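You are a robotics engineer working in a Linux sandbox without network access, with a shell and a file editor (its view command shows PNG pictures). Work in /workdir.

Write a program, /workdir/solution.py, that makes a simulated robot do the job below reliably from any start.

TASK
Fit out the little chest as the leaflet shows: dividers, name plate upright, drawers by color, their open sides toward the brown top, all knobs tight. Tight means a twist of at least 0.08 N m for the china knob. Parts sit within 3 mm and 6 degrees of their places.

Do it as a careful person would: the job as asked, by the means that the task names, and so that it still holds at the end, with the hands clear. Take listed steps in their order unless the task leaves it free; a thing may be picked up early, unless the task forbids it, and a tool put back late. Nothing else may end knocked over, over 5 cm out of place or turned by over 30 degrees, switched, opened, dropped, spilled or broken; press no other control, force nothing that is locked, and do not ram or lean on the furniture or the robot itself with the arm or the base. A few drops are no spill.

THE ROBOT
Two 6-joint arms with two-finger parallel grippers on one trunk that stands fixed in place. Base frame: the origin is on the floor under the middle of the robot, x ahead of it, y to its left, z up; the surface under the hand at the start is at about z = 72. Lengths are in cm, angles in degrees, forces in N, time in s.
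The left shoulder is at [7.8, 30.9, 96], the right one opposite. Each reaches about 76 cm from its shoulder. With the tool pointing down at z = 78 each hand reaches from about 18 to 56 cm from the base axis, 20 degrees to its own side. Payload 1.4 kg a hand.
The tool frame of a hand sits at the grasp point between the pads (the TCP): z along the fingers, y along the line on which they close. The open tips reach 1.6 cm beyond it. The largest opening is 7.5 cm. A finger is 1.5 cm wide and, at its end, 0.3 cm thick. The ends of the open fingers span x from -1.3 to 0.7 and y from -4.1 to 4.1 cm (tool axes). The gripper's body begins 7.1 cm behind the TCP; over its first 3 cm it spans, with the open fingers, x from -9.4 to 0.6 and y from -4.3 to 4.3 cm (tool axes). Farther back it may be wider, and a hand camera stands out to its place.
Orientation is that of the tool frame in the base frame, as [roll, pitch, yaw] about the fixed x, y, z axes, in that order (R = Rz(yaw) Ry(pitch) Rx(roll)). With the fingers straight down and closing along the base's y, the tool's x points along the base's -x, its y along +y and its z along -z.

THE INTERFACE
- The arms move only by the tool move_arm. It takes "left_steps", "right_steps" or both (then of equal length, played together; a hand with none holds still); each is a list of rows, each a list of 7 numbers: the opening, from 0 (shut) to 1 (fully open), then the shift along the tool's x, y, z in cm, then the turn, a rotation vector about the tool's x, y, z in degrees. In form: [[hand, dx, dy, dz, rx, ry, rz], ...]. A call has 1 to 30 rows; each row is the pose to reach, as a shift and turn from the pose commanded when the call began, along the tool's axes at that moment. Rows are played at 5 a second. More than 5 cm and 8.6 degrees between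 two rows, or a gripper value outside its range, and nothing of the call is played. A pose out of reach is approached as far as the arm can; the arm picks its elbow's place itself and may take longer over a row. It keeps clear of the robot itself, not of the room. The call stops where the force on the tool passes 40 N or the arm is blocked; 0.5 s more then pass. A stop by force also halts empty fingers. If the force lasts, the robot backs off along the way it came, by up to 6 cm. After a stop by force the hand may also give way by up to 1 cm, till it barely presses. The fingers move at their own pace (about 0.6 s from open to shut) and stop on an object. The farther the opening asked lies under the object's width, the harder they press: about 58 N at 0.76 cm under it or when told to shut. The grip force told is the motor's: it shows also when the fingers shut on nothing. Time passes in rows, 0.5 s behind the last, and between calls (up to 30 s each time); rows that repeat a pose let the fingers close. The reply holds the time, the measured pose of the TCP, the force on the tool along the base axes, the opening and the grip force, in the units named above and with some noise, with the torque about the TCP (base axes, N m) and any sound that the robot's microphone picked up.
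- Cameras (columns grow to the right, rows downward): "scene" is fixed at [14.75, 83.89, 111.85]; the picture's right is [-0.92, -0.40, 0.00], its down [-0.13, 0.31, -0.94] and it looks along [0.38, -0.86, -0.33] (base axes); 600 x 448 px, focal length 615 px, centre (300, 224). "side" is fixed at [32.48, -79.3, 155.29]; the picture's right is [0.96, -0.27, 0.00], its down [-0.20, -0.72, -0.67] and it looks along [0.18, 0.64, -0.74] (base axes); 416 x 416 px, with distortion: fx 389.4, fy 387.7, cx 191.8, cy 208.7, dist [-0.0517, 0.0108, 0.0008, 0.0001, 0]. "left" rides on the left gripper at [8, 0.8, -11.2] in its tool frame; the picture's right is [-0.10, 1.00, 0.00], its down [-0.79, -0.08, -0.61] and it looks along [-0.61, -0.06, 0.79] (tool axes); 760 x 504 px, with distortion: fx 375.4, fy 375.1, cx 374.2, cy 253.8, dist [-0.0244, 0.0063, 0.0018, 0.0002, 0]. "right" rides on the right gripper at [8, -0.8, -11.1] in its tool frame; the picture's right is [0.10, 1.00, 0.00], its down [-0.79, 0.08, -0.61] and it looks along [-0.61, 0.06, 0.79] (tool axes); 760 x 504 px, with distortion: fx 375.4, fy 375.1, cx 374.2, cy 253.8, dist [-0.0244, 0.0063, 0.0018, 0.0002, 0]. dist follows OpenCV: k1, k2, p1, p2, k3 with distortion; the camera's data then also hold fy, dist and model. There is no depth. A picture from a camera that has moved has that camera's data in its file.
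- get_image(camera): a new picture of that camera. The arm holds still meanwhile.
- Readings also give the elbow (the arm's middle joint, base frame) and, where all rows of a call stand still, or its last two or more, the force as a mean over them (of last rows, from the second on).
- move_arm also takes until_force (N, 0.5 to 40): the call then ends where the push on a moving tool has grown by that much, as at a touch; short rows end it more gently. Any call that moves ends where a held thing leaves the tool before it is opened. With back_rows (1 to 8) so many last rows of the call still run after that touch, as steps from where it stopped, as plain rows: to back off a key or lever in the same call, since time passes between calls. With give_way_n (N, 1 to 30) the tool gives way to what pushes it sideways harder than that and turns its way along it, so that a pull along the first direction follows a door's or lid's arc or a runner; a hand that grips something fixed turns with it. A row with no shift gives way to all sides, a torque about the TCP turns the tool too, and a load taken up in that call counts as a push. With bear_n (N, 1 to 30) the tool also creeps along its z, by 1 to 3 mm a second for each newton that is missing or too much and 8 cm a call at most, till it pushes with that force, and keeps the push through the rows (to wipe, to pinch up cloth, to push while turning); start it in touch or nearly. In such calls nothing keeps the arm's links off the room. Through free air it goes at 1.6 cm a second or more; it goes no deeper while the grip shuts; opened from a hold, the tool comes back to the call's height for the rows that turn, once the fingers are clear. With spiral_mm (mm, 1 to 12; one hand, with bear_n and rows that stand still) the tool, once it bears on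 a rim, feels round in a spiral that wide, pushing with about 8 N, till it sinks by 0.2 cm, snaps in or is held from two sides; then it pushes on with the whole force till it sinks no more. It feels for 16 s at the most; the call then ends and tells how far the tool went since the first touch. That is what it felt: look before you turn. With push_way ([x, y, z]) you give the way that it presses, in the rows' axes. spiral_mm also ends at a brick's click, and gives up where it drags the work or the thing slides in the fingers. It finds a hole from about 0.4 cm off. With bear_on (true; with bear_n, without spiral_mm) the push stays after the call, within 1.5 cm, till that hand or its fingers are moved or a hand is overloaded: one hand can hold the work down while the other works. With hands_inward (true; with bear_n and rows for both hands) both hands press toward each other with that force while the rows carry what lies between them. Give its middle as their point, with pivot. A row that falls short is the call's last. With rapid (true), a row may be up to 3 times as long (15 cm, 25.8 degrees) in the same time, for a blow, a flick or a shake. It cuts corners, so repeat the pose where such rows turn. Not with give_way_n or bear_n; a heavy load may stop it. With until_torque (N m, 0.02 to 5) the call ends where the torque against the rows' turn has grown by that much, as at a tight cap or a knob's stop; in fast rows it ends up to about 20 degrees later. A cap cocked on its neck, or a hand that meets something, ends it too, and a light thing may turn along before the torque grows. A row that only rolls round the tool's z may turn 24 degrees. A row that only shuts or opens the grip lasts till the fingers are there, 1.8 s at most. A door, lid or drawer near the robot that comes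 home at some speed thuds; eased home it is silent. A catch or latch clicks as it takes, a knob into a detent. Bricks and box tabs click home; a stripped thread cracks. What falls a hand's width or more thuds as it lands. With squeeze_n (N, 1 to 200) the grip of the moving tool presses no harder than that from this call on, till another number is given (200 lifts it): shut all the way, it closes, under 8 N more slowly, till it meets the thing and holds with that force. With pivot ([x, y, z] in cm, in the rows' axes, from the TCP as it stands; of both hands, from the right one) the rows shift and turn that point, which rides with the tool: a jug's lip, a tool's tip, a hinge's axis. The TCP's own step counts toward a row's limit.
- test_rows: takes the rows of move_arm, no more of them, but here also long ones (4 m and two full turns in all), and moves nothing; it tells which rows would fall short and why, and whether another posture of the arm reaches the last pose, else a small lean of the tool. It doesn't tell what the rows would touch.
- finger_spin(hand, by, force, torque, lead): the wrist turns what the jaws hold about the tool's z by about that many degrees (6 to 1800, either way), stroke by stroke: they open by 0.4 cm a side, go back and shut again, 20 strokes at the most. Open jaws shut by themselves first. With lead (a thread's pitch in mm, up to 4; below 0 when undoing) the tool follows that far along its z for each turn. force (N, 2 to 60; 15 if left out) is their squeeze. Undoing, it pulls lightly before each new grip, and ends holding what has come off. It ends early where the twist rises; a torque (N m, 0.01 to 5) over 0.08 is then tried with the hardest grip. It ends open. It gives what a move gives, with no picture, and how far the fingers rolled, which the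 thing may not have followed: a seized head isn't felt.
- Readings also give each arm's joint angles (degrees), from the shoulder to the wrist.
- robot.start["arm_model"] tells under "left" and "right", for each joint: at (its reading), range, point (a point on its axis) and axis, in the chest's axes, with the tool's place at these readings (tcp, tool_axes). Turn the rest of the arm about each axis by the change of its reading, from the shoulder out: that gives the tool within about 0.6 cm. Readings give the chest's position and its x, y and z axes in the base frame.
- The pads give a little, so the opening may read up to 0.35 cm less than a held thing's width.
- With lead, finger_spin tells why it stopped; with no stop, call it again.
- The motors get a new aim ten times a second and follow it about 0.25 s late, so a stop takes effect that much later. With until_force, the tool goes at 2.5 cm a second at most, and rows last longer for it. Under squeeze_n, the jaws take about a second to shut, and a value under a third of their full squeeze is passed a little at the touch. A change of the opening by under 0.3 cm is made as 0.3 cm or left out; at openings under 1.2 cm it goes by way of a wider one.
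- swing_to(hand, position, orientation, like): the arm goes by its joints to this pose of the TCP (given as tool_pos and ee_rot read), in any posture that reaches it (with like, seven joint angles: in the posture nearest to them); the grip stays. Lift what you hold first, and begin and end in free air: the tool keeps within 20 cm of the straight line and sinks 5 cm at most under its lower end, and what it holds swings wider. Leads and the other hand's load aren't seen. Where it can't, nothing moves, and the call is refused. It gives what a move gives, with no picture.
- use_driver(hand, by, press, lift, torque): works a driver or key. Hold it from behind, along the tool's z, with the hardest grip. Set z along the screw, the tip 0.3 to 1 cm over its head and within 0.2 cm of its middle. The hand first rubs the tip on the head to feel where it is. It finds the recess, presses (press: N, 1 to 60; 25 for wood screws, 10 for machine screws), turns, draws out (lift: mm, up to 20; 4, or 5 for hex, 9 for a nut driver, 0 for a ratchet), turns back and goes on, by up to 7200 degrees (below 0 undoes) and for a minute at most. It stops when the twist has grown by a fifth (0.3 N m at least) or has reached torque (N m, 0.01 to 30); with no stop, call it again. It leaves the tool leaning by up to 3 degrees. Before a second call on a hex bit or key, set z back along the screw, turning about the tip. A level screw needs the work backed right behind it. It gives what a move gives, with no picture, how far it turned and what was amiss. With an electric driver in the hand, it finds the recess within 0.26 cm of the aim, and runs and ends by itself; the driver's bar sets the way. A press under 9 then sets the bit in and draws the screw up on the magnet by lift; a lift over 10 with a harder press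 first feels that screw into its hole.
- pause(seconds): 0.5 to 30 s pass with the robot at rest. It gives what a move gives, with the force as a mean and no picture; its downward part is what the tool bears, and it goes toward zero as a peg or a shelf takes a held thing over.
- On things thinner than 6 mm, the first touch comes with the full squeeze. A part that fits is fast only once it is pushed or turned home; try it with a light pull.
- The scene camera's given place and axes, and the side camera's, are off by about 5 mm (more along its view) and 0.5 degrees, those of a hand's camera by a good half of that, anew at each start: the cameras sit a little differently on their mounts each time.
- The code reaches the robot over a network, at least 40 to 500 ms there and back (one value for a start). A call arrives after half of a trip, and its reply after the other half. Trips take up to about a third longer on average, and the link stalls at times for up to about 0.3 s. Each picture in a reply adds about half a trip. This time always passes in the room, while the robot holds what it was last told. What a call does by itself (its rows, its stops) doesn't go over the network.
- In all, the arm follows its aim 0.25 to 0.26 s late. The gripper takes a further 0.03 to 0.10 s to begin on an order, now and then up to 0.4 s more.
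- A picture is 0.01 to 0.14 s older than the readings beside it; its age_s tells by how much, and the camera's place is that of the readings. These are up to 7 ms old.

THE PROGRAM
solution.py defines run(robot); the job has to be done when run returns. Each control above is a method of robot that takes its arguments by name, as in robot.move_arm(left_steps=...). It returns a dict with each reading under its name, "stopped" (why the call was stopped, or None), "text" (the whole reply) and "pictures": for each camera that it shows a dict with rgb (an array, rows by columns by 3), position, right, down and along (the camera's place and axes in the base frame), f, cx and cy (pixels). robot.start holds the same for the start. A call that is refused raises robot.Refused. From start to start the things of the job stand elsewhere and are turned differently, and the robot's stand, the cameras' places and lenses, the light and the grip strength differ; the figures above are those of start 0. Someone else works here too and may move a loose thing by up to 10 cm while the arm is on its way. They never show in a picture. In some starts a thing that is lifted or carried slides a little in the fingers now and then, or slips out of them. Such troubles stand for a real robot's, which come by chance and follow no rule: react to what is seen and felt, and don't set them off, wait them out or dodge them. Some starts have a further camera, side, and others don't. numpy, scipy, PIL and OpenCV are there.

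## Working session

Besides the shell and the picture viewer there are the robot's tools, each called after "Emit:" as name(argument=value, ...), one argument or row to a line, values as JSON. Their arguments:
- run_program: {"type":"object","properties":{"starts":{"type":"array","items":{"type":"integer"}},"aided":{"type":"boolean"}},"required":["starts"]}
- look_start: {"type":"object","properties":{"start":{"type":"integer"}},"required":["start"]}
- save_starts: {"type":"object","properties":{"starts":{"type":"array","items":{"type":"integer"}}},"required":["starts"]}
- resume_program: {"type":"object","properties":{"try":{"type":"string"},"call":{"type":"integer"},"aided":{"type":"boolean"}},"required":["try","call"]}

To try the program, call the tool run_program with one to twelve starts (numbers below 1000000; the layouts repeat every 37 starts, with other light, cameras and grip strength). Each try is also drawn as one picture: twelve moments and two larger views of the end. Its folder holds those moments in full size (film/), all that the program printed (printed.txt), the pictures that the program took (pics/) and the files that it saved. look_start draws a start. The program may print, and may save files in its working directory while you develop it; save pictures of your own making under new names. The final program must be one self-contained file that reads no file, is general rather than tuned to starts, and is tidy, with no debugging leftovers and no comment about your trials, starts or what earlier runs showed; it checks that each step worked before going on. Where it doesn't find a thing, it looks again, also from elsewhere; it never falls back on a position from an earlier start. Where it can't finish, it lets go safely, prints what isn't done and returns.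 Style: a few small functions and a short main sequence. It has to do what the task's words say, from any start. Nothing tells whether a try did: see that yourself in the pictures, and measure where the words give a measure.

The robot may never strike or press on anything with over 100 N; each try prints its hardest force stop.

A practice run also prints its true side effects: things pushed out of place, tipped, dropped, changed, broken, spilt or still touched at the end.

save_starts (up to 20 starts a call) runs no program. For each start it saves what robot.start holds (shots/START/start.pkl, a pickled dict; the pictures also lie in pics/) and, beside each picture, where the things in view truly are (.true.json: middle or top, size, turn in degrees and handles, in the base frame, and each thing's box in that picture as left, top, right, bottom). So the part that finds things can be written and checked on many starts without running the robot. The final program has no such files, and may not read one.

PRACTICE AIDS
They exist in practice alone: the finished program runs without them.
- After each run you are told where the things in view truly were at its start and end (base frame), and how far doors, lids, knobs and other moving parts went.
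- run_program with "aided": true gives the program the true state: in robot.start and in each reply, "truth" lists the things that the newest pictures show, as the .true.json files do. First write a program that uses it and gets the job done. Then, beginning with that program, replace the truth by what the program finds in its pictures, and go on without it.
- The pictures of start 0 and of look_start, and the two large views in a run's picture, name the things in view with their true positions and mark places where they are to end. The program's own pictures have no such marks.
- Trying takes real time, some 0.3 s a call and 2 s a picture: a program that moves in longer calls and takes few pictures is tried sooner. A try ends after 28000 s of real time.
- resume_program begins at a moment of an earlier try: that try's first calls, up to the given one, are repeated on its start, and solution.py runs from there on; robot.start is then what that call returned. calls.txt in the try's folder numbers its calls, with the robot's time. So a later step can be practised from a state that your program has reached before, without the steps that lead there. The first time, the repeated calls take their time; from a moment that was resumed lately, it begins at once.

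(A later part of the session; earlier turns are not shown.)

```bash
cd /workdir && cat src/80_handle* src/90_main*
```

```text
# ---------------------------------------------------------------- taking and setting down

SNUG = np.array([0.2, 0.05, 0.2, 0.8 * DEG, 1.2 * DEG, 0.5 * DEG])


class Hold:
    """A part in a hand. `inner` is its pose in the tool's axes, `seat` its goal in the chest's.
    `drift` tells how the soft arm gives way sideways as it presses the part down."""

    def __init__(self, bench, part, move):
        self.bench, self.part, self.move, self.arm = bench, part, move, move.arm
        self.seat = invert(bench.chest.pose) @ move.goal
        planned = invert(move.grip.pose) if part.kind.rails else invert(move.tool) @ move.part
        off = to_twist(invert(self.arm.tool) @ part.pose @ invert(planned))
        self.inner = self.grasped = from_twist(off * [1, 0, 1, 0, 1, 0]) @ planned
        self.drift = np.zeros(3)

    @property
    def lost(self):
        return self.arm.gap < max(self.move.grip.width - 1.2, 0.15)

    @property
    def fell_home(self):
        """Whether a drawer has slipped out right over its cell."""
        return self.lost and self.part.kind in DRAWERS and norm(self.offset[:2, 3]) < 1

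    def tools(self, poses):
        return poses @ invert(self.inner)

    def at(self, offsets):
        """The tool poses that hold the part at these offsets from its seat."""
        return self.tools(self.bench.chest.pose @ self.seat @ offsets)

    @property
    def offset(self):
        return invert(self.bench.chest.pose @ self.seat) @ self.arm.tool @ self.inner

    def fit(self, view, inners, anchor=None, spread=SNUG):
        tool, shape = self.arm.tool, OPEN_DRAWER if self.part.kind in DRAWERS else self.part.kind.shape
        fits = [fit_shape(shape, tool @ inner, view, spread, (6, 4, 3, 2), axes=tool @ PADS,
                          anchor=None if anchor is None else tool @ anchor) for inner in inners]
        return max(fits, key=lambda fit: fit.evidence)

    def fit_slid(self, view):
        """The best fit among all ways in which the part may have slid between the pads."""
        x, z, pitch = grid(np.arange(-3, 4) * 0.3, [-0.3, 0.1, 0.5, 0.9], np.arange(-24, 25, 6) * DEG)
        return self.fit(view, PADS @ shift(x, 0, z) @ turn("y", pitch) @ invert(PADS) @ self.grasped)

    def see_part(self, view):
        """Updates the part's pose in the hand. It may have shifted there, or lined up with leaning pads."""
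        if self.lost:
            raise Trouble("it has slipped out")
        spread = SNUG * [1, 1, 1, 1, 0.2 if self.part.kind.rails else 1, 1]
        lean = to_twist(invert(self.move.grip.pose) @ invert(self.grasped))[3]
        shifts = shift(*grid([-0.5, -0.25, 0, 0.25, 0.5], [0], [0, 0.4]))
        fit = self.fit(view, [self.inner, *shifts @ self.grasped], self.grasped, spread)
        if abs(lean) > 3 * DEG:
            lined_up = self.fit(view, PADS @ turn("x", lean * np.array([0.5, 1])) @ invert(PADS) @ self.grasped)
            if lined_up.quality > fit.quality:
                fit, self.grasped = lined_up, invert(self.arm.tool) @ lined_up.pose
        if fit.quality < CLEAR:
            slid = self.fit_slid(view)
            if slid.quality > max(fit.quality + 0.15, 0.8):
                fit, self.grasped = slid, invert(self.arm.tool) @ slid.pose
        if fit.quality > 0.6:
            self.inner = invert(self.arm.tool) @ fit.pose
        self.part.pose = self.arm.tool @ self.inner

    def see_from_side(self):
        """The hand's own camera sees a divider edge-on, so the other hand's tells how it is tilted."""
        other = next(arm for arm in self.bench.arms if arm is not self.arm)
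        travel(self.bench, self.arm, pointing_down(36, 4 * self.arm.side, 89, 0, 10 * DEG))
        other.opening = 0.0
        other.swing(pointing_down(35, 15 * other.side, 97, -70 * other.side * DEG, 40 * DEG))
        fit = self.fit_slid(other.look())
        inner = invert(self.arm.tool) @ fit.pose
        change = to_twist(invert(self.grasped) @ inner)
        if fit.quality > DOUBTFUL and (abs(change[4]) > 1.2 * DEG or norm(change[:3]) > 0.6):
            self.inner = self.grasped = inner

    def look(self, hovering=True):
        """Looks at the chest and, unless that hides it, at the part in the hand."""
        view = self.arm.look()
        self.part.pose = self.arm.tool @ self.inner
        if hovering:
            self.see_part(view)
        see_chest(self.bench, view)
        if self.part.kind is KNOBS and hovering:
            self.seat[:3, 3] = place(invert(self.bench.chest.pose) @ see_front(self, view).pose, (0, 0, 5.2))
        return view

    def hover(self, offset):
        """Brings the part to an offset from its seat, by sight."""
        for attempt in range(4):
            if norm((self.offset - offset)[:2, 3]) > 2:
                travel(self.bench, self.arm, self.at(shift(z=2) @ offset))
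            self.arm.line(self.at(offset), wobble=attempt > 0)
            self.look()
            if attempt and norm((self.offset - offset)[:2, 3]) < 1.2:
                return

    def feel(self, offsets):
        """Feels for the seat by way of the offsets, aiming against the drift that earlier tries had."""
        self.arm.shake(self.at(shift(*-self.drift) @ offsets))
        self.look(hovering=False)
        self.drift = np.clip(self.drift + [*0.7 * (self.offset - offsets[-1])[:2, 3], 0.07], -0.4, 0.4)

    def sink(self):
        """Lowers the part by a step toward its seat. Tells how far above that it then is."""
        height = self.offset[2, 3]
        self.arm.shake(self.at(shift(z=np.linspace(height, max(height - 1.6, -0.2), 9))))
        return self.offset[2, 3]

    def let_go(self, margin=0.6):
        self.part.pose = self.arm.tool @ self.inner
        self.arm.set_gap(self.move.grip.width + 2 * margin, rows=4)
        self.bench.hold = None
        self.arm.line(self.arm.tool @ shift(z=-5), step=1.5)


def sight_again(bench, part, view, radius):
    """Updates the pose of a part that the hand is nearing."""
    if part is bench.chest:
        return see_chest(bench, view)
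    covers = bench.covers(part)
    fits = [fit_upright(part.shape, pose, view, (0.8, 0.15, 4 if part.kind.rails else 1.5, 4), covers)
            for pose in (part.pose, scan(part.shape, part.pose, view, radius, covers)[1])]
    fit = max(fits, key=lambda fit: fit.evidence)
    paint_hidden = part.kind in DRAWERS and place(invert(part.pose), view.eye)[2] < 0
    quality = fit.quality * (1 if paint_hidden else paint_match(part.kind, fit.pose, [view], covers))
    old, new = place(part.pose, part.kind.spot), place(fit.pose, part.kind.spot)
    if quality > (0.33 if norm(new - old) < 0.7 else DOUBTFUL):
        part.pose = standing(*new, yaw_of(fit.pose @ invert(part.pose))) @ shift(*-old) @ part.pose
    elif quality < 0.25 and view.shows(carry(part.pose, part.shape.points), covers).mean() > 0.7:
        raise Trouble("it isn't where it was")


def grasp(bench, part, move):
    """Closes the fingers on a part, with two looks on the way down."""
    arm, grip = move.arm, invert(move.part) @ move.tool
    part.pose = move.part
    rise(arm)
    arm.reset_aim()
    arm.opening = min((move.grip.width + 2 * MARGIN) / FULL_GAP, 1)
    travel(bench, arm, move.tool @ shift(z=-6))
    sight_again(bench, part, arm.look(), 2)
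    if norm((part.pose - move.part)[:3, 3]) > 2.5:
        raise Trouble("it has been moved")
    arm.line(part.pose @ grip @ shift(z=-3))
    sight_again(bench, part, arm.look(), 1)
    arm.shake(part.pose @ grip @ shift(z=np.interp(np.arange(16), [0, 9], [-2.7, 0.1])))
    arm.failed.append(move.tool)
    if norm((arm.tool - part.pose @ grip)[:3, 3]) > 1.2:
        raise Trouble("the fingers met something")
    arm.set_gap(0, rows=5, squeeze_n=200)
    if not -0.45 < arm.gap - move.grip.width < (0.5 if move.final and not part.kind.rails else 1.2) or arm.gap < 0.15:
        raise Trouble("the fingers didn't close on it")
    arm.failed.pop()


def pick_up(bench, part, move):
    grasp(bench, part, move)
    if part.kind.rails and bench.level(part.middle) == BOARD:
        bench.parts.append(Part(Kind("rails", part.kind.rails), part.pose))
    arm, hold = move.arm, Hold(bench, part, move)
    bench.hold = hold
    overhung = 1.5 - outside(ROBOT_BODY, carry(part.pose, part.kind.shape.points)).min()
    if overhung > 0:
        arm.line(shift(overhung + 0.5, 0, 1) @ arm.tool, step=0.7)
    arm.line(shift(z=2.5) @ arm.tool, step=1)
    rise(arm)
    hold.see_part(arm.look())
    return hold


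def set_down(hold, stand=None):
    """Sets a part down at the stand or, if the hand can't do that as it holds the part, where that is easiest."""
    bench, arm, part = hold.bench, hold.arm, hold.part
    if part.kind.rails:
        hold.see_from_side()
    if stand is None or reach_costs(arm, hold.tools(stand[None]), 2.5)[0] == np.inf:
        stands = free_stands(bench, part, ())
        costs = table_costs(bench, arm, hold.tools(stands), hold.move.grip, part) + 3 * lean_of(stands)
        costs += norm(stands[:, :3, 3] - bench.chest.middle) / 30
        if not np.isfinite(costs).any():
            raise Trouble("there is no place for it")
        stand = stands[costs.argmin()]
    travel(bench, arm, hold.tools(shift(z=3) @ stand))
    hold.see_part(arm.look())
    arm.shake(hold.tools(shift(z=np.interp(np.arange(16), [0, 9], [2.7, 0.05])) @ stand))
    hold.let_go(MARGIN)


def recover(bench):
    """After trouble: sets down what a hand still holds, takes the hands up and looks where the chest is."""
    hold, bench.hold = bench.hold, None
    if hold and hold.lost:
        pose = hold.arm.tool @ hold.inner
        hold.part.pose = standing(*pose[:2, 3], bench.level(pose[:3, 3]), yaw_of(pose))
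        bench.strayed.add(hold.part.kind)
    for arm in bench.arms:
        with contextlib.suppress(Trouble):
            if hold and hold.arm is arm and not hold.lost:
                arm.line(shift(z=3) @ arm.tool)
                set_down(hold)
        with contextlib.suppress(Trouble):
            if arm.tool[2, 3] < TRAVEL - 1.5:
                arm.set_gap(arm.gap + 1.5)
                arm.line(arm.tool @ shift(z=-3))
                rise(arm)
        arm.reset_aim()
    find_chest(bench)


def drag_chest(bench, move):
    arm = move.arm
    grasp(bench, bench.chest, move)
    way = blend(bench.chest.pose, move.goal, np.linspace(0, 1, 13)[1:])
    arm.play(arm.spaced(arm.solve(way @ move.grip.pose), 1.2))
    arm.shake(np.tile(move.goal @ move.grip.pose, (10, 1, 1)))
    bench.move_chest(arm.tool @ invert(move.grip.pose))
    arm.set_gap(move.grip.width + 2 * MARGIN, rows=4)
    arm.line(arm.tool @ shift(z=-5))
    find_chest(bench)


def bring_chest(bench, jobs):
    """Drags the chest to where both arms can work on it, after moving aside what is in the way."""
    tried = []
    for _ in range(7):
        try:
            move = plan_drag(bench, jobs, tried)
            if move is None:
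                return
            way = blend(move.part, move.goal, np.linspace(0, 1, 7))
            blocking = [part for part, blocks in in_the_way(bench, way[None]).items() if blocks[0]]
            for part in blocking:
                tried.append(part)
                part = locate(bench, part.kind, part)
                aside = plan_move(bench, part, move.goal @ dict(jobs)[part.kind], way)
                set_down(pick_up(bench, part, aside), aside.goal)
            if not blocking:
                drag_chest(bench, move)
        except Trouble as trouble:
            print("Moving the chest:", trouble)
            recover(bench)


# ---------------------------------------------------------------- the job

@dataclass
class Step:
    """A step of the leaflet: its jobs, which are pairs of a kind and a seat, how a part is put in, and what ends it."""
    jobs: list
    insert: Callable
    finish: Callable = check_home


CELLS = [shift(x * CELL_X, y * CELL_Y / 2) for y in (1, -1) for x in (-1, 0, 1)]
STEPS = [Step([(LONG, shift(z=FLOOR))], slide_divider),
         Step([(SHORT, standing(x * CELL_X / 2, 0, FLOOR, 90 * DEG)) for x in (-1, 1)], slide_divider),
         Step([(NAME_PLATE, shift(0, 6.85, RIM))], pin_plate),
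         Step([(kind, shift(z=0.95) @ cell) for kind, cell in zip(DRAWERS, CELLS)], slide_drawer),
         Step([(KNOBS, shift(z=6.15) @ cell) for cell in CELLS], start_knob, tighten_knob)]


def open_jobs(bench, steps=STEPS):
    done = [part.seat for part in bench.fitted() if part.done] if bench else []
    return [(kind, seat) for step in steps for kind, seat in step.jobs if not any(seat is one for one in done)]


def take_stock(arms):
    for _ in range(3):
        chest, views, agreeing = calibrate(arms)
        if agreeing:
            break
    bench = Bench(arms, chest, find_boards(views))
    for kind in KINDS:
        find_parts(bench, kind, views)
    return bench


def fit_part(bench, kind, seat, insert):
    """Brings a part of the kind to its seat, by way of the table if it must be turned or change hands."""
    part = None
    for _ in range(6):
        part = locate(bench, kind, part)
        move = plan_move(bench, part, bench.chest.pose @ seat)
        hold = pick_up(bench, part, move)
        if move.final:
            try:
                insert(hold)
            except Trouble:
                if not hold.fell_home:
                    raise
            hold.let_go()
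            part.seat, part.pose = seat, bench.chest.pose @ seat
            return part
        set_down(hold, move.goal)
    raise Trouble("it doesn't come to lie so that it can be fitted")


def do_step(bench, step):
    """Tries the step's jobs in turn till all are done."""
    for _ in range(6):
        bring_chest(bench, open_jobs(bench))
        for kind, seat in open_jobs(bench, [step]):
            try:
                seated = [part for part in bench.fitted() if part.seat is seat]
                part = seated[0] if seated else fit_part(bench, kind, seat, step.insert)
                step.finish(bench, part)
                part.done = True
            except (Trouble, ValueError) as trouble:
                print(f"{kind.name}: {trouble}")
                bench.strayed.add(kind)
                recover(bench)
        if not open_jobs(bench, [step]):
            return
    raise Trouble("a step can't be finished")


def run(robot):
    arms, bench = [Arm(robot, "right"), Arm(robot, "left")], None
    try:
        bench = take_stock(arms)
        for step in STEPS:
            do_step(bench, step)
    except (Trouble, ValueError) as trouble:
        print("Stopped:", trouble)
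    for arm in arms:
        with contextlib.suppress(Trouble):
            park(arm)
    missing = [kind.name for kind, _ in open_jobs(bench)]
    print("Not done: " + ", ".join(missing) if missing else "The chest is fitted out.")
```

```bash
cd /workdir && cat src/85_fit* src/45_parts*; cat c5.py dev_log.py
```

```text
# ---------------------------------------------------------------- fitting

THREAD = 0.7
TIGHT = 0.12
SQUEEZE = 20
KNOB_GAP = 4.6
ROLL_END = 106 * DEG


def spiral(rows, radius, heights):
    """Offsets that wind outward and back to the middle, at heights given for parts of the way."""
    parts = np.linspace(0, 1, rows)
    radii = radius * np.interp(parts, [0, 0.25, 0.8, 1], [0, 0.3, 1, 0])
    angles = 0.75 * np.arange(rows)
    return shift(radii * np.cos(angles), radii * np.sin(angles), np.interp(parts, *zip(*heights)))


def slide_divider(hold):
    """Sets the near end into its groove, then lowers the far end and slides the divider down.
    Once it is in both grooves, it is not pulled out again: if it jams, it would take the chest along."""
    arm, half = hold.arm, hold.part.kind.shape.bounds[1, 0]
    rows = np.arange(22)

    def near_end(x, y, z, raised, yaw=0):
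        return shift(x - half, y, RIM - FLOOR + z) @ turn("z", yaw) @ turn("y", -raised / half / 2) @ shift(half)

    for attempt in range(7):
        if attempt % 3 == 0:
            hold.see_from_side()
        hold.hover(near_end(0.2, 0, 1.4, 1.5))
        feeling = 0.28 * np.sin(rows * 2 * np.pi / 9) * (rows < 18)
        depth = np.interp(rows, [0, 3, 7, 16, 21], [0.9, 0.2, -0.3, -0.6, -1.1])
        hold.feel(near_end(np.interp(rows, [8, 21], [0.2, 0.1]), feeling, depth, 1.5))
        _, across, height = place(hold.offset, (-half, 0, 0))
        if height < RIM - FLOOR - 0.4 and abs(across) < 0.14:
            raised = np.interp(rows, [0, 2, 21], [1.5, 1, -0.45])
            swaying = 0.14 / half * np.sin(rows * 2 * np.pi / 7)
            arm.shake(hold.at(near_end(-0.2, -hold.drift[1], -1.1, raised, swaying)))
            hold.look(hovering=False)
            if hold.sink() < 3.3:
                return any(hold.sink() < 0.7 for _ in range(4))
        arm.line(shift(z=RIM - FLOOR + 1.5 - place(hold.offset, (-half, 0, 0))[2]) @ arm.tool, step=1)
    raise Trouble("it doesn't enter the grooves")


def lower_into(hold, entry, offsets, enough):
    """Hovers over the seat and feels the way down by the offsets, till the part has gone in far enough.
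    Later tries aim a little to each side."""
    for aside in shift([0, 0, 0.25, -0.25, 0.25, -0.25], [0, 0, 0.25, -0.25, -0.25, 0.25]):
        hold.hover(aside @ shift(z=entry + 1.6))
        hold.feel(aside @ offsets)
        if enough(hold):
            return
        hold.arm.line(shift(z=entry + 1.5 - hold.offset[2, 3]) @ hold.arm.tool, step=1)
    raise Trouble("it doesn't go in")


def slide_drawer(hold):
    """The fingers let go above the other drawers, and it slides down the rest of the way."""
    offsets = spiral(22, 0.2, [(0, 5.3), (0.15, 4.6), (0.35, 3.9), (0.8, 3.6), (1, 3.1)])
    lower_into(hold, 4.3, offsets, lambda hold: hold.offset[2, 3] < 3.8)
    hold.arm.shake(hold.at(shift(z=np.linspace(3.0, 1.0, 10))))


def pin_plate(hold):
    offsets = spiral(44, 0.25, [(0, 1.7), (0.07, 1.0), (0.25, 0.2), (0.8, -0.1), (1, -0.6)])
    twists = turn("z", 1.5 * DEG * np.sin(np.arange(44) * 2 * np.pi / 11) * (np.arange(44) < 38))
    lower_into(hold, 0.75, offsets @ twists, lambda hold: hold.offset[2, 3] < 0.4)


def drawer_under(bench, seat):
    return min((part for part in bench.fitted() if part.kind in DRAWERS), key=lambda part: norm((part.seat - seat)[:2, 3]))


def see_front(hold, view):
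    """Fits the front of the drawer under a knob's seat."""
    drawer = drawer_under(hold.bench, hold.seat)
    spread = np.array([0.15, 0.15, 0.05, 0.3 * DEG, 0.3 * DEG, 2 * DEG])
    return fit_shape(FRONT, drawer.pose, view, spread, (4, 3, 2), hold.bench.covers(drawer, hold.bench.chest))


def caught_stud(hold):
    """Tries the knob with a light pull: on its stud, it takes the drawer along."""
    if hold.offset[2, 3] > 1.4:
        return False
    hold.arm.shake(hold.at(shift(z=np.interp(np.arange(11), [0, 6], [1, 2.7]))))
    view = hold.look(hovering=False)
    lift = height_in_chest(hold.bench, drawer_under(hold.bench, hold.seat), view)
    return lift > max(0.8, hold.offset[2, 3] - THREAD - 0.5)


def start_knob(hold):
    """Sets the knob on its stud, with the wrist wound back, and gives it a first turn."""
    hold.seat = hold.seat @ turn("z", yaws_for(hold.arm, hold.at, -ROLL_END))
    lower_into(hold, 1.0, shift(0.1) @ spiral(44, 0.35, [(0, 2), (0.07, 1.3), (0.25, 0.5), (1, 0.35)]), caught_stud)
    hold.bench.hold = None
    with contextlib.suppress(Trouble):
        hold.arm.shake(hold.at(shift(z=np.linspace(2.2, 0, 9))))
        turn_knob(hold.arm, hold.at, SQUEEZE)


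def yaws_for(arm, tools_at, rolls):
    """The turns about a knob at which the wrist has these rolls. `tools_at` gives tool poses for offsets from it."""
    yaws = np.arange(-180, 180) * DEG
    all_rolls = arm.solve(tools_at(turn("z", yaws)))[:, 5]
    order = np.argsort(all_rolls)
    return np.interp(rolls, all_rolls[order], np.unwrap(yaws[order]))


def rolled(arm, tools_at, end, height):
    """Joint angles that turn the hand about a knob till the wrist has rolled to an end."""
    return arm.solve(tools_at(standing(0, 0, height, yaws_for(arm, tools_at, np.linspace(arm.aim[5], end, 40)))))


def turn_knob(arm, tools_at, squeeze):
    """One stroke of the wrist. Tells whether the twist has stopped it."""
    path = arm.spaced(rolled(arm, tools_at, ROLL_END, -0.4), 2.0, 7.5)[:30]
    return "torque" in (arm.send(path, until_torque=TIGHT, squeeze_n=squeeze) or "")


def regrip(bench, arm, tools_at, squeeze):
    """Winds the open hand back above a knob and closes it on the knob. Tells whether that is there."""
    arm.play(arm.spaced(rolled(arm, tools_at, -ROLL_END, 2.6), 1.2, 18), rapid=True)
    see_chest(bench, arm.look())
    arm.shake(tools_at(standing(0, 0, np.interp(np.arange(12), [0, 6], [2.4, 0.15]), yaws_for(arm, tools_at, -ROLL_END))))
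    arm.set_gap(0, rows=2, squeeze_n=squeeze)
    return 1.9 < arm.gap < 2.6


def tighten_knob(bench, knob):
    """Turns a knob stroke by stroke, till the twist has stopped a stroke and then stops a fresh grip at once."""
    def tools_at(offsets):
        return knob.pose @ offsets @ KNOBS.grips[0].pose

    costs = np.minimum(fitting_costs(bench, knob, knob.pose[None])[0].min((1, 2)), 12)
    arm = bench.arms[np.argmin(costs + [norm(arm.tool[:3, 3] - knob.middle) / 2 for arm in bench.arms])]
    arm.opening = KNOB_GAP / FULL_GAP
    if norm(arm.tool[:2, 3] - knob.middle[:2]) > 3:
        travel(bench, arm, tools_at(standing(0, 0, 4, yaws_for(arm, tools_at, -ROLL_END))))
    stopped, misses = False, 0
    for stroke in range(20):
        squeeze = SQUEEZE + 2 * max(stroke - 13, 0)
        misses = 0 if regrip(bench, arm, tools_at, squeeze) else misses + 1
        stopped_before, stopped = stopped, not misses and turn_knob(arm, tools_at, squeeze)
        arm.set_gap(KNOB_GAP, rows=2)
        if stopped_before and stopped and arm.aim[5] < 45 * DEG - ROLL_END:
            return arm.line(shift(z=5) @ arm.tool, step=1.5)
        if misses == 3:
            knob.seat = None
            raise Trouble("it isn't on its stud")
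    raise Trouble("it doesn't get tight")


def height_in_chest(bench, part, view):
    """How far above its seat a view shows a fitted part. That is not a number if the part doesn't show."""
    shape = FRONT if part.kind in DRAWERS else part.kind.shape
    spread = np.array([0.12, 0.12, 0.2, 1.5 * DEG, 1.5 * DEG, 2 * DEG])
    fits = [fit_shape(shape, part.pose @ shift(z=z), view, spread, (5, 3, 2), bench.covers(part))
            for z in np.arange(0, 4.6, 0.3)]
    fit = max(fits, key=lambda fit: fit.evidence + 0.05 * fit.count * (fit is fits[0]))
    shows = fit.quality * paint_match(part.kind, fit.pose, [view], bench.covers(part)) > 0.45
    return place(invert(part.pose) @ fit.pose, shape.middle)[2] - shape.middle[2] if shows else np.nan


def press_home(bench, part, height):
    """Presses a part down from a height with the shut fingertips, beside its middle."""
    top = place(part.pose, (1.5, 0, part.shape.boxes[0, 1, 2] if part.kind in DRAWERS else part.shape.bounds[1, 2]))
    tools = pointing_down(*top, np.arange(0, 360, 15) * DEG, 11 * DEG) @ shift(z=-1.6)
    costs = np.array([reach_costs(arm, tools, 4) for arm in bench.arms])
    which, way = np.unravel_index(costs.argmin(), costs.shape)
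    arm, tool = bench.arms[which], tools[way]
    arm.opening = 0.0
    travel(bench, arm, shift(z=5.5) @ tool)
    arm.shake(shift(z=np.linspace(height + 1.5, max(height - 2.8, -1.2), 18)) @ tool)
    arm.line(shift(z=6) @ tool)


def check_home(bench, part):
    """Looks whether a fitted part is home, from elsewhere if it doesn't seem so, and then presses it.
    If that doesn't help, or if it lies on top of the chest, it counts as loose again."""
    above = [arm for arm in bench.arms if norm(arm.tool[:2, 3] - part.middle[:2]) < 9]
    for attempt in range(5):
        view = above.pop().look() if above else view_of(bench, part.middle)
        see_chest(bench, view)
        height = height_in_chest(bench, part, view)
        if height < 0.4 + 0.05 * attempt:
            return
        if attempt % 2 and height < 3.6:
            press_home(bench, part, height)
    part.seat, part.pose = None, part.pose @ shift(z=np.nan_to_num(height))
    raise Trouble("it isn't home")


# ---------------------------------------------------------------- the kinds of parts

@dataclass(eq=False)
class Grip:
    """The tool's pose in a part's axes, the width that it holds, and what it costs to carry and to fit a part so."""
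    pose: np.ndarray
    width: float
    cost: float
    fitting_cost: float


@dataclass(eq=False)
class Kind:
    """What like parts share. Rests are the ways in which one may be found, stands those in which it may be set down,
    and twins the turns that change nothing for its use. The spot is where its paint shows."""
    name: str
    shape: Shape
    paint: tuple = ()
    spot: tuple = ()
    rests: list = ()
    stands: list = ()
    twins: list = (np.eye(4),)
    grips: list = ()
    count: int = 1
    rails: Shape = None

    @property
    def resting(self):
        """The shape as it shows on the table."""
        return hidden_by(self.rails, self.shape) if self.rails else self.shape


@dataclass(eq=False)
class Part:
    """A thing on the table. Once it is fitted, its seat is its pose in the chest's axes.
    It is done when it has been found home or tight there. `tries` counts how often it has been chosen."""
    kind: Kind
    pose: np.ndarray
    seat: np.ndarray = None
    done: bool = False
    tries: int = 0

    @property
    def shape(self):
        return self.kind.resting if self.seat is None else self.kind.shape

    @property
    def middle(self):
        return place(self.pose, self.kind.shape.middle)


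def tipped(axis, degrees, lift):
    return shift(z=lift) @ turn(axis, degrees * DEG)


def turned(poses, step, end=180):
    """The poses, each turned about the upright in steps of so many degrees."""
    return [turn("z", yaw * DEG) @ pose for pose in poses for yaw in range(0, end, step)]


def grips_at(point, width, yaws, slants, fitting=None):
    """Grips that have the middle of the pads at the point or, at some cost, just short of it. A slanted grip tilts
    about the line on which the fingers close. `fitting` has the costs of the slants with which a part can be fitted."""
    return [Grip(pointing_down(*point, yaw * DEG, slant * DEG) @ shift(0.3, 0, -0.8 - short), width,
                 min(abs(slant) / 30, 1) + 5 * short, np.inf if short else (fitting or {}).get(slant, np.inf))
            for yaw in yaws for slant in slants for short in (0, 0.35)]


def divider_kind(name, shape, count):
    fitting = {0: 0, 11: 0.7, 22: 2, -20: 3}
    grips = grips_at((shape.bounds[0, 0] + 2.6, 0, 3.2), 0.5, [0], fitting, fitting)
    return Kind(name, shape, (-0.38, 0.18, 0.41), (0, 0, 3), turned([UPRIGHT], 5), turned([UPRIGHT], 20),
                turned([UPRIGHT], 180, 360), grips, count, rail_shape(shape))


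def drawer_kind(color, paint):
    lying = [tipped("x", 87, 2.2), tipped("x", -87, 2.2), tipped("y", 87, 2.55), tipped("y", -87, 2.55)]
    rests = turned([UPRIGHT], 10) + turned([tipped("x", 16, 0), tipped("y", 16, 0)], 15, 360) + turned(lying[::2], 12, 360)
    slants, fitting = (0, 11, 22, -20, 45, -43, 70, -70, 90, -90, 110, -110), {0: 0, 11: 0.3, 22: 2}
    grips = grips_at((0, 0, 4.9), 4.9, (0, 180), slants, fitting) + grips_at((0, 0, 4.9), 5.7, (90, 270), slants, fitting)
    grips += grips_at((0, 0, 1.5), 5.15, (90, 270), (80, -80, 115, -115, 140, -140))
    grips += grips_at((0, 0, 0.3), 4.4, (0, 180), (90, -90, 135, -135))
    stands = turned([UPRIGHT], 30, 360) + turned(lying, 60, 360)
    return Kind(color + " drawer", DRAWER, paint, (0, 0, 5), rests, stands, grips=grips)


def plate_kind():
    rests = turned([UPRIGHT], 10) + turned([tipped("x", 18, 0), tipped("y", 14, 0)], 15, 360)
    slants = (0, 11, 25, -15)
    grips = grips_at((0, 0, 1), 2.0, (0, 180), slants) + grips_at((0, 0, 1), 5.4, (90, 270), slants, {0: 0, 11: 0.5})
    for height, slant in ((1, 45), (0.5, 90), (0, 135)):
        grips += grips_at((0, 0, height), 5.4, (90, 270), (slant, -slant))
    stands = turned([UPRIGHT], 30, 360) + turned([tipped("x", 90, 1), tipped("x", -90, 1)], 60, 360)
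    return Kind("name plate", PLATE, (-0.72, -0.02, -0.09), (0, 0, 1), rests, stands, grips=grips)


def knob_kind():
    """With a slant of 11 degrees the wrist stays above the knob as the hand turns it."""
    rests = [UPRIGHT, tipped("x", 180, 2.4)] + turned([tipped("y", 74, 0.7)], 20, 360)
    stands = rests[:2] + turned([tipped("y", 74, 0.75), tipped("y", 100, 1.5)], 40, 360)
    grips = (grips_at((0, 0, 1.75), 2.3, [0], (11, -15, 30, -33, 42, 58, -58, 74, -74, 90, -90), {11: 0})
             + grips_at((0, 0, 1.25), 2.3, [0], (140, -138, 148, -150, 164, -162, 180)))
    return Kind("knob", KNOB, (0.33, -0.03, -0.03), (0, 0, 1.8), rests, stands, turned([UPRIGHT], 20, 360), grips, 6)


def chest_kind():
    walls = [((x, y, RIM - 1), (90, 270)) for x in (-9.2, 9.2) for y in (-2.5, 2.5)]
    walls += [((x, -5.45, RIM - 1), (0, 180)) for x in (-5.9, 0, 5.9)]
    grips = [grip for point, yaws in walls for grip in grips_at(point, 1.2, yaws, (0, 15), {0: 0, 15: 0})]
    grips += grips_at((0, 8.72, 6.25), 0.85, (0, 180), [0], {0: 20})
    return Kind("chest", CHEST, grips=grips)


UPRIGHT = np.eye(4)
DRAWER_PAINTS = {"red": (-0.72, 0.78, 0.41), "yellow": (-0.36, 0.2, 0.87), "green": (-0.26, -0.12, 0.1),
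                 "pink": (0.0, 0.2, 0.07), "teal": (-0.6, -0.47, -0.36), "grey": (-0.62, -0.02, -0.12)}
DRAWERS = [drawer_kind(color, paint) for color, paint in DRAWER_PAINTS.items()]
LONG = divider_kind("long divider", LONG_DIVIDER, 1)
SHORT = divider_kind("short divider", SHORT_DIVIDER, 2)
NAME_PLATE, KNOBS, FRAME = plate_kind(), knob_kind(), chest_kind()
KINDS = [*DRAWERS, LONG, SHORT, NAME_PLATE, KNOBS]


from dl import *
import time,sys
K={k.name:k for k in KINDS}
def bench_of(d,parts):
    b=Bench([],parts[0][1],d['cps'][0]['boards'])
    for n,pose,seat,half in parts[1:]:
        b.parts.append(Part(K[n] if n in K else Kind('rails',(LONG if half>6 else SHORT).rails),pose,seat,seat is not None))
    return b
if __name__=='__main__':
    d=load('040_start128')
    for i in list(range(32,46))+[52]:
        e=d['log'][i]; v=view_of(d,e); b=bench_of(d,e['parts']); t=time.time()
        try: q=see_chest(b,v)
        except Trouble: q=0
        print(i,round(q,2),b.chest.pose[:2,3],round(yaw_of(b.chest.pose)/DEG),'%.1fs'%(time.time()-t))
def arms_of(d):
    arms=[]
    for h in ('right','left'):
        a=Arm.__new__(Arm); a.name=h; a.side=1 if h=='left' else -1; a.errors,a.mount,a.read_mount=d['arms'][h]; a.failed=[]; a.white=d['white'][h]
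        a.joints=a.aim=a.solve(rest_pose(a)); arms.append(a)
    return arms
def mdesc(m):
    g=m.grip.pose; return '%s w%.1f slant%d lean%d room%d -> %s %s l%d'%(m.arm.name,m.grip.width,round(np.arccos(np.clip(-g[2,2],-1,1))/DEG),round(to_twist(invert(m.part@g)@m.tool)[3]/DEG),m.arm.room(m.tool)/DEG,'SEAT' if m.final else 'stand',m.goal[:2,3].round(1),lean_of(m.goal)/DEG)
def chain(b,p,seat):
    out=[]; pose=p.pose
    try:
        for _ in range(5):
            m=plan_move(b,p,b.chest.pose@seat); out.append(mdesc(m)); p.pose=m.goal
            if m.final: break
    except Trouble as e: out.append('FAIL')
    p.pose=pose; return ' | '.join(out)
# development wrapper: logging only
import pickle,time,traceback
np.set_printoptions(precision=2,suppress=True,linewidth=220)
DEV={'n':0,'t':0,'truth':None,'bench':None,'cps':[]}
LOG=[]
import builtins
LOGF=open('log.txt','w')
def say(*a): builtins.print('%d/%ds'%(DEV['n'],DEV['t']),*a,flush=True,file=LOGF)
def print(*a): say('!!',*a); builtins.print('%ds'%DEV['t'],' '.join(map(str,a))[:70])
def tw(p): t=to_twist(p); return np.r_[t[:3],t[3:]/DEG]
class Rec:
    def __init__(s,robot): s.r=robot; s.start=robot.start; s.Refused=robot.Refused; s.last=robot.start
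    def __getattr__(s,n):
        def f(**k):
            try: s.last=getattr(s.r,n)(**k)
            except s.Refused as e: say('REFUSED',n,e); raise
            DEV['n']+=1; DEV['t']=s.last.get('time',DEV['t']) or DEV['t']
            if s.last.get('stopped'): say('  stop:',s.last['stopped'][:110])
            for l in s.last.get('text','').split('\n'):
                if 'sound' in l or 'heard' in l: say('  ',l[:100])
            return s.last
        return f
_look=Arm.look
def look(a,masked=True):
    v=_look(a,masked); p=a.robot.last['pictures'][a.name]; v.n=len(LOG); DEV['truth']=a.robot.last.get('truth')
    b=DEV['bench']
    LOG.append(dict(call=DEV['n'],h=a.name,joints=a.joints,aim=a.aim,gap=a.gap,pic=dict(p,rgb=cv2.imencode('.jpg',p['rgb'],[1,95,cv2.IMWRITE_JPEG_SAMPLING_FACTOR,cv2.IMWRITE_JPEG_SAMPLING_FACTOR_444])[1]),masked=masked,truth=DEV['truth'],fits=[],parts=snapshot(b) if b else None)); return v
Arm.look=look
def snapshot(b): return [(p.kind.name,p.pose,p.seat,p.kind.shape.bounds[1,0]) for p in b.parts]
def note(v,shape,pose): LOG[v.n]['fits'].append(([k for k in 'CHEST LONG_DIVIDER SHORT_DIVIDER PLATE DRAWER FRONT KNOB'.split() if globals()[k] is shape][0],pose))
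def tru(part):
    T=[t for t in DEV['truth'] or [] if part.kind.name.split()[0] in t['name']]
    if not T: return ''
    t=min(T,key=lambda t:norm(np.array(t['centre'])-part.middle)); return 'T%s y%d t%d'%(t['centre'],t['yaw'],t['tilt'])
def wrap(owner,name,after=None,before=None):
    d=globals() if owner is None else None
    f=d[name] if d else getattr(owner,name)
    def g(*a,**k):
        s=before(*a,**k) if before else None
        r=f(*a,**k)
        if after: after(r,s,*a,**k)
        return r
    if d: d[name]=g
    else: setattr(owner,name,g)
def pdesc(p): return '%s %s l%d y%d'%(p.kind.name,p.middle.round(1),lean_of(p.pose)/DEG,yaw_of(p.pose)/DEG)
def mdesc(m,kind):
    g=m.grip.pose; return '%s w%.1f slant%d lean%d roll%d room%d -> %s %s l%d'%(m.arm.name,m.grip.width,round(np.arccos(np.clip(-g[2,2],-1,1))/DEG),round(to_twist(invert(m.part@g)@m.tool)[3]/DEG),m.arm.solve(m.tool)[5]/DEG,m.arm.room(m.tool)/DEG,'SEAT' if m.final else 'stand',m.goal[:2,3].round(1),lean_of(m.goal)/DEG)
LAST={}
wrap(None,'recognize',lambda r,s,*a,**k: LAST.__setitem__('rec',r))
wrap(None,'right_way_round',lambda r,s,b,kind,pose,views: (say(' close q%.2f vote %.1f pics'%(LAST['rec'].quality,r[1]),[v.n for v in views]),[note(v,kind.shape,pose) for v in views]))
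wrap(None,'calibrate',lambda r,s,*a: r[2] or print('CALIBRATION again'))
wrap(None,'locate',lambda r,s,*a,**k: say('LOCATE',pdesc(r),tru(r)))
wrap(None,'search',None,lambda b,kind,near: (print('SEARCH',kind.name),_rc(b)))
wrap(None,'plan_move',lambda r,s,b,p,*a: say(' plan',mdesc(r,p.kind)))
wrap(None,'plan_drag',lambda r,s,b,*a: say('DRAG',b.chest.pose[:2,3],round(yaw_of(b.chest.pose)/DEG),r and mdesc(r,FRAME)+' yaw %d'%(yaw_of(r.goal)/DEG)))
wrap(None,'paint_match',lambda r,s,*a: LAST.__setitem__('pm',r))
wrap(None,'sight_again',lambda r,s,b,p,v,rad: (note(v,p.kind.shape,p.pose),say('  sight #%d'%v.n,(p.pose-s)[:3,3],'paint %.2f'%LAST.get('pm',0))),lambda b,p,v,rad: p.pose)
wrap(None,'grasp',lambda r,s,b,p,m: say('  grasped',tw(invert(p.pose@invert(m.part)@m.tool)@m.arm.tool),'gap',m.arm.gap))
wrap(Hold,'fit',lambda r,s,*a: LAST.setdefault('hq',[]).append(round(r.quality,2)))
wrap(Hold,'see_from_side',lambda r,s,h: say('  SIDE #%d'%(len(LOG)-1),LAST.pop('hq'),tw(invert(s)@LAST['slid'])),lambda h: h.grasped)
wrap(Hold,'fit_slid',lambda r,s,h,v: (LAST.__setitem__('slid',invert(h.arm.tool)@r.pose),note(v,h.part.kind.shape,r.pose)))
wrap(Hold,'sink',lambda r,s,h,*a: say('   sink',tw(h.offset),tru(h.part)))
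def _rc(b):
    DEV['troubles']=DEV.get('troubles',0)+1
    if DEV['troubles']>globals().get('MAXT',7) or DEV['t']>4800: raise SystemError('too many troubles')
wrap(None,'recover',None,_rc)
def _sp(r,s,h,v,*a): note(v,h.part.kind.shape,h.part.pose); LAST['inhand']='q%s %s'%(np.array(LAST.pop('hq')),tw(invert(PADS)@h.inner@h.move.grip.pose@PADS).round(1)); 
wrap(Hold,'see_part',_sp)
wrap(None,'pick_up',lambda r,s,*a: say('  held #%d'%(len(LOG)-1),LAST['inhand'],'gap',r.arm.gap))
wrap(None,'see_chest',lambda r,s,b,v: (note(v,CHEST,b.chest.pose),LAST.__setitem__('cq',r),LAST.__setitem__('mv',tw(invert(s)@b.chest.pose)[[0,1,5]].round(1))),lambda b,v: b.chest.pose)
wrap(Hold,'look',lambda r,s,h,hovering=True: say('   #%d'%r.n,'off',tw(h.offset),'cq%.2f'%LAST['cq'],LAST['mv'],LAST['inhand'] if hovering else '',tru(h.part)))
wrap(None,'see_front',lambda r,s,h,v: (note(v,FRONT,r.pose),say('    front q%.2f'%r.quality,tw(invert(drawer_under(h.bench,h.seat).pose)@r.pose)[:3])))
wrap(None,'height_in_chest',lambda r,s,b,p,v: say('  HEIGHT #%d'%v.n,p.kind.name,r and round(r,2),tru(p)))
def _kn(b,t): return Part(KNOBS,t(np.eye(4))@invert(KNOBS.grips[0].pose))
wrap(None,'regrip',lambda r,s,b,a,t,q: say('    regrip #%d'%(len(LOG)-1),'cq%.2f'%LAST['cq'],LAST['mv'],(invert(_kn(b,t).pose)@a.tool@invert(KNOBS.grips[0].pose))[:3,3],'gap',a.gap,tru(_kn(b,t))))
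wrap(None,'turn_knob',lambda r,s,a,*_: say('    stroke to %d tz %.2f F %s'%(a.joints[5]/DEG,a.reply[a.name+'_torque'][2],a.reply[a.name+'_force'])))
wrap(None,'press_home',None,lambda b,p,h: print('PRESS',p.kind.name,round(h,2)))
wrap(Hold,'let_go',None,lambda h,*a: say('  let go tz %.2f'%h.arm.reply[h.arm.name+'_torque'][2],h.arm.reply[h.arm.name+'_force']))
def checkpoint(b,tag):
    DEV['bench']=b; DEV['cps'].append(dict(call=DEV['n'],tag=tag,parts=snapshot(b),boards=b.boards,arms={a.name:(a.errors,a.mount,a.read_mount,a.white,a.opening) for a in b.arms})); say('CP',len(DEV['cps'])-1,tag)
wrap(None,'fit_part',None,lambda b,kind,*a: checkpoint(b,kind.name))
wrap(None,'take_stock',lambda b,*a: (checkpoint(b,'stock'),say('stock',len(b.parts))))
def restore(robot,cp):
    arms=[]
    for h in ('right','left'):
        a=Arm.__new__(Arm); a.robot=robot; a.name=h; a.side=1 if h=='left' else -1
        a.errors,a.mount,a.read_mount,a.white,a.opening=cp['arms'][h]; a.failed=[]
        a.take_reply(robot.pause(seconds=.5)); a.aim=a.joints; a.reset_aim(); arms.append(a)
    b=Bench(arms,cp['parts'][0][1],cp['boards']); K={k.name:k for k in KINDS}
    for n,pose,seat,half in cp['parts'][1:]:
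        if seat is not None: seat=min((s for k,s in open_jobs(None)),key=lambda s:abs(s-seat).sum())
        b.parts.append(Part(K[n] if n in K else Kind('rails',(LONG if half>6 else SHORT).rails),pose,seat,seat is not None))
    return b
_run=run
def run(robot):
    robot=Rec(robot); t0=time.time()
    try:
        if 'STATE' in globals():
            b=restore(robot,STATE)
            [do_step(b,s) for s in STEPS[:globals().get('UPTO',9)] if open_jobs(b,[s])]; [park(a) for a in b.arms]
        else: _run(robot)
    except Exception as e: traceback.print_exc(file=LOGF); print(repr(e))
    finally:
        b=DEV['bench']
        pickle.dump(dict(log=LOG,cps=DEV['cps'],arms={a.name:(a.errors,a.mount,a.read_mount) for a in b.arms} if b else None,white={a.name:a.white for a in b.arms} if b else None),open('data.pkl','wb'))
        print('END real %ds pics %d open %d'%(time.time()-t0,len(LOG),len(open_jobs(b))))
```

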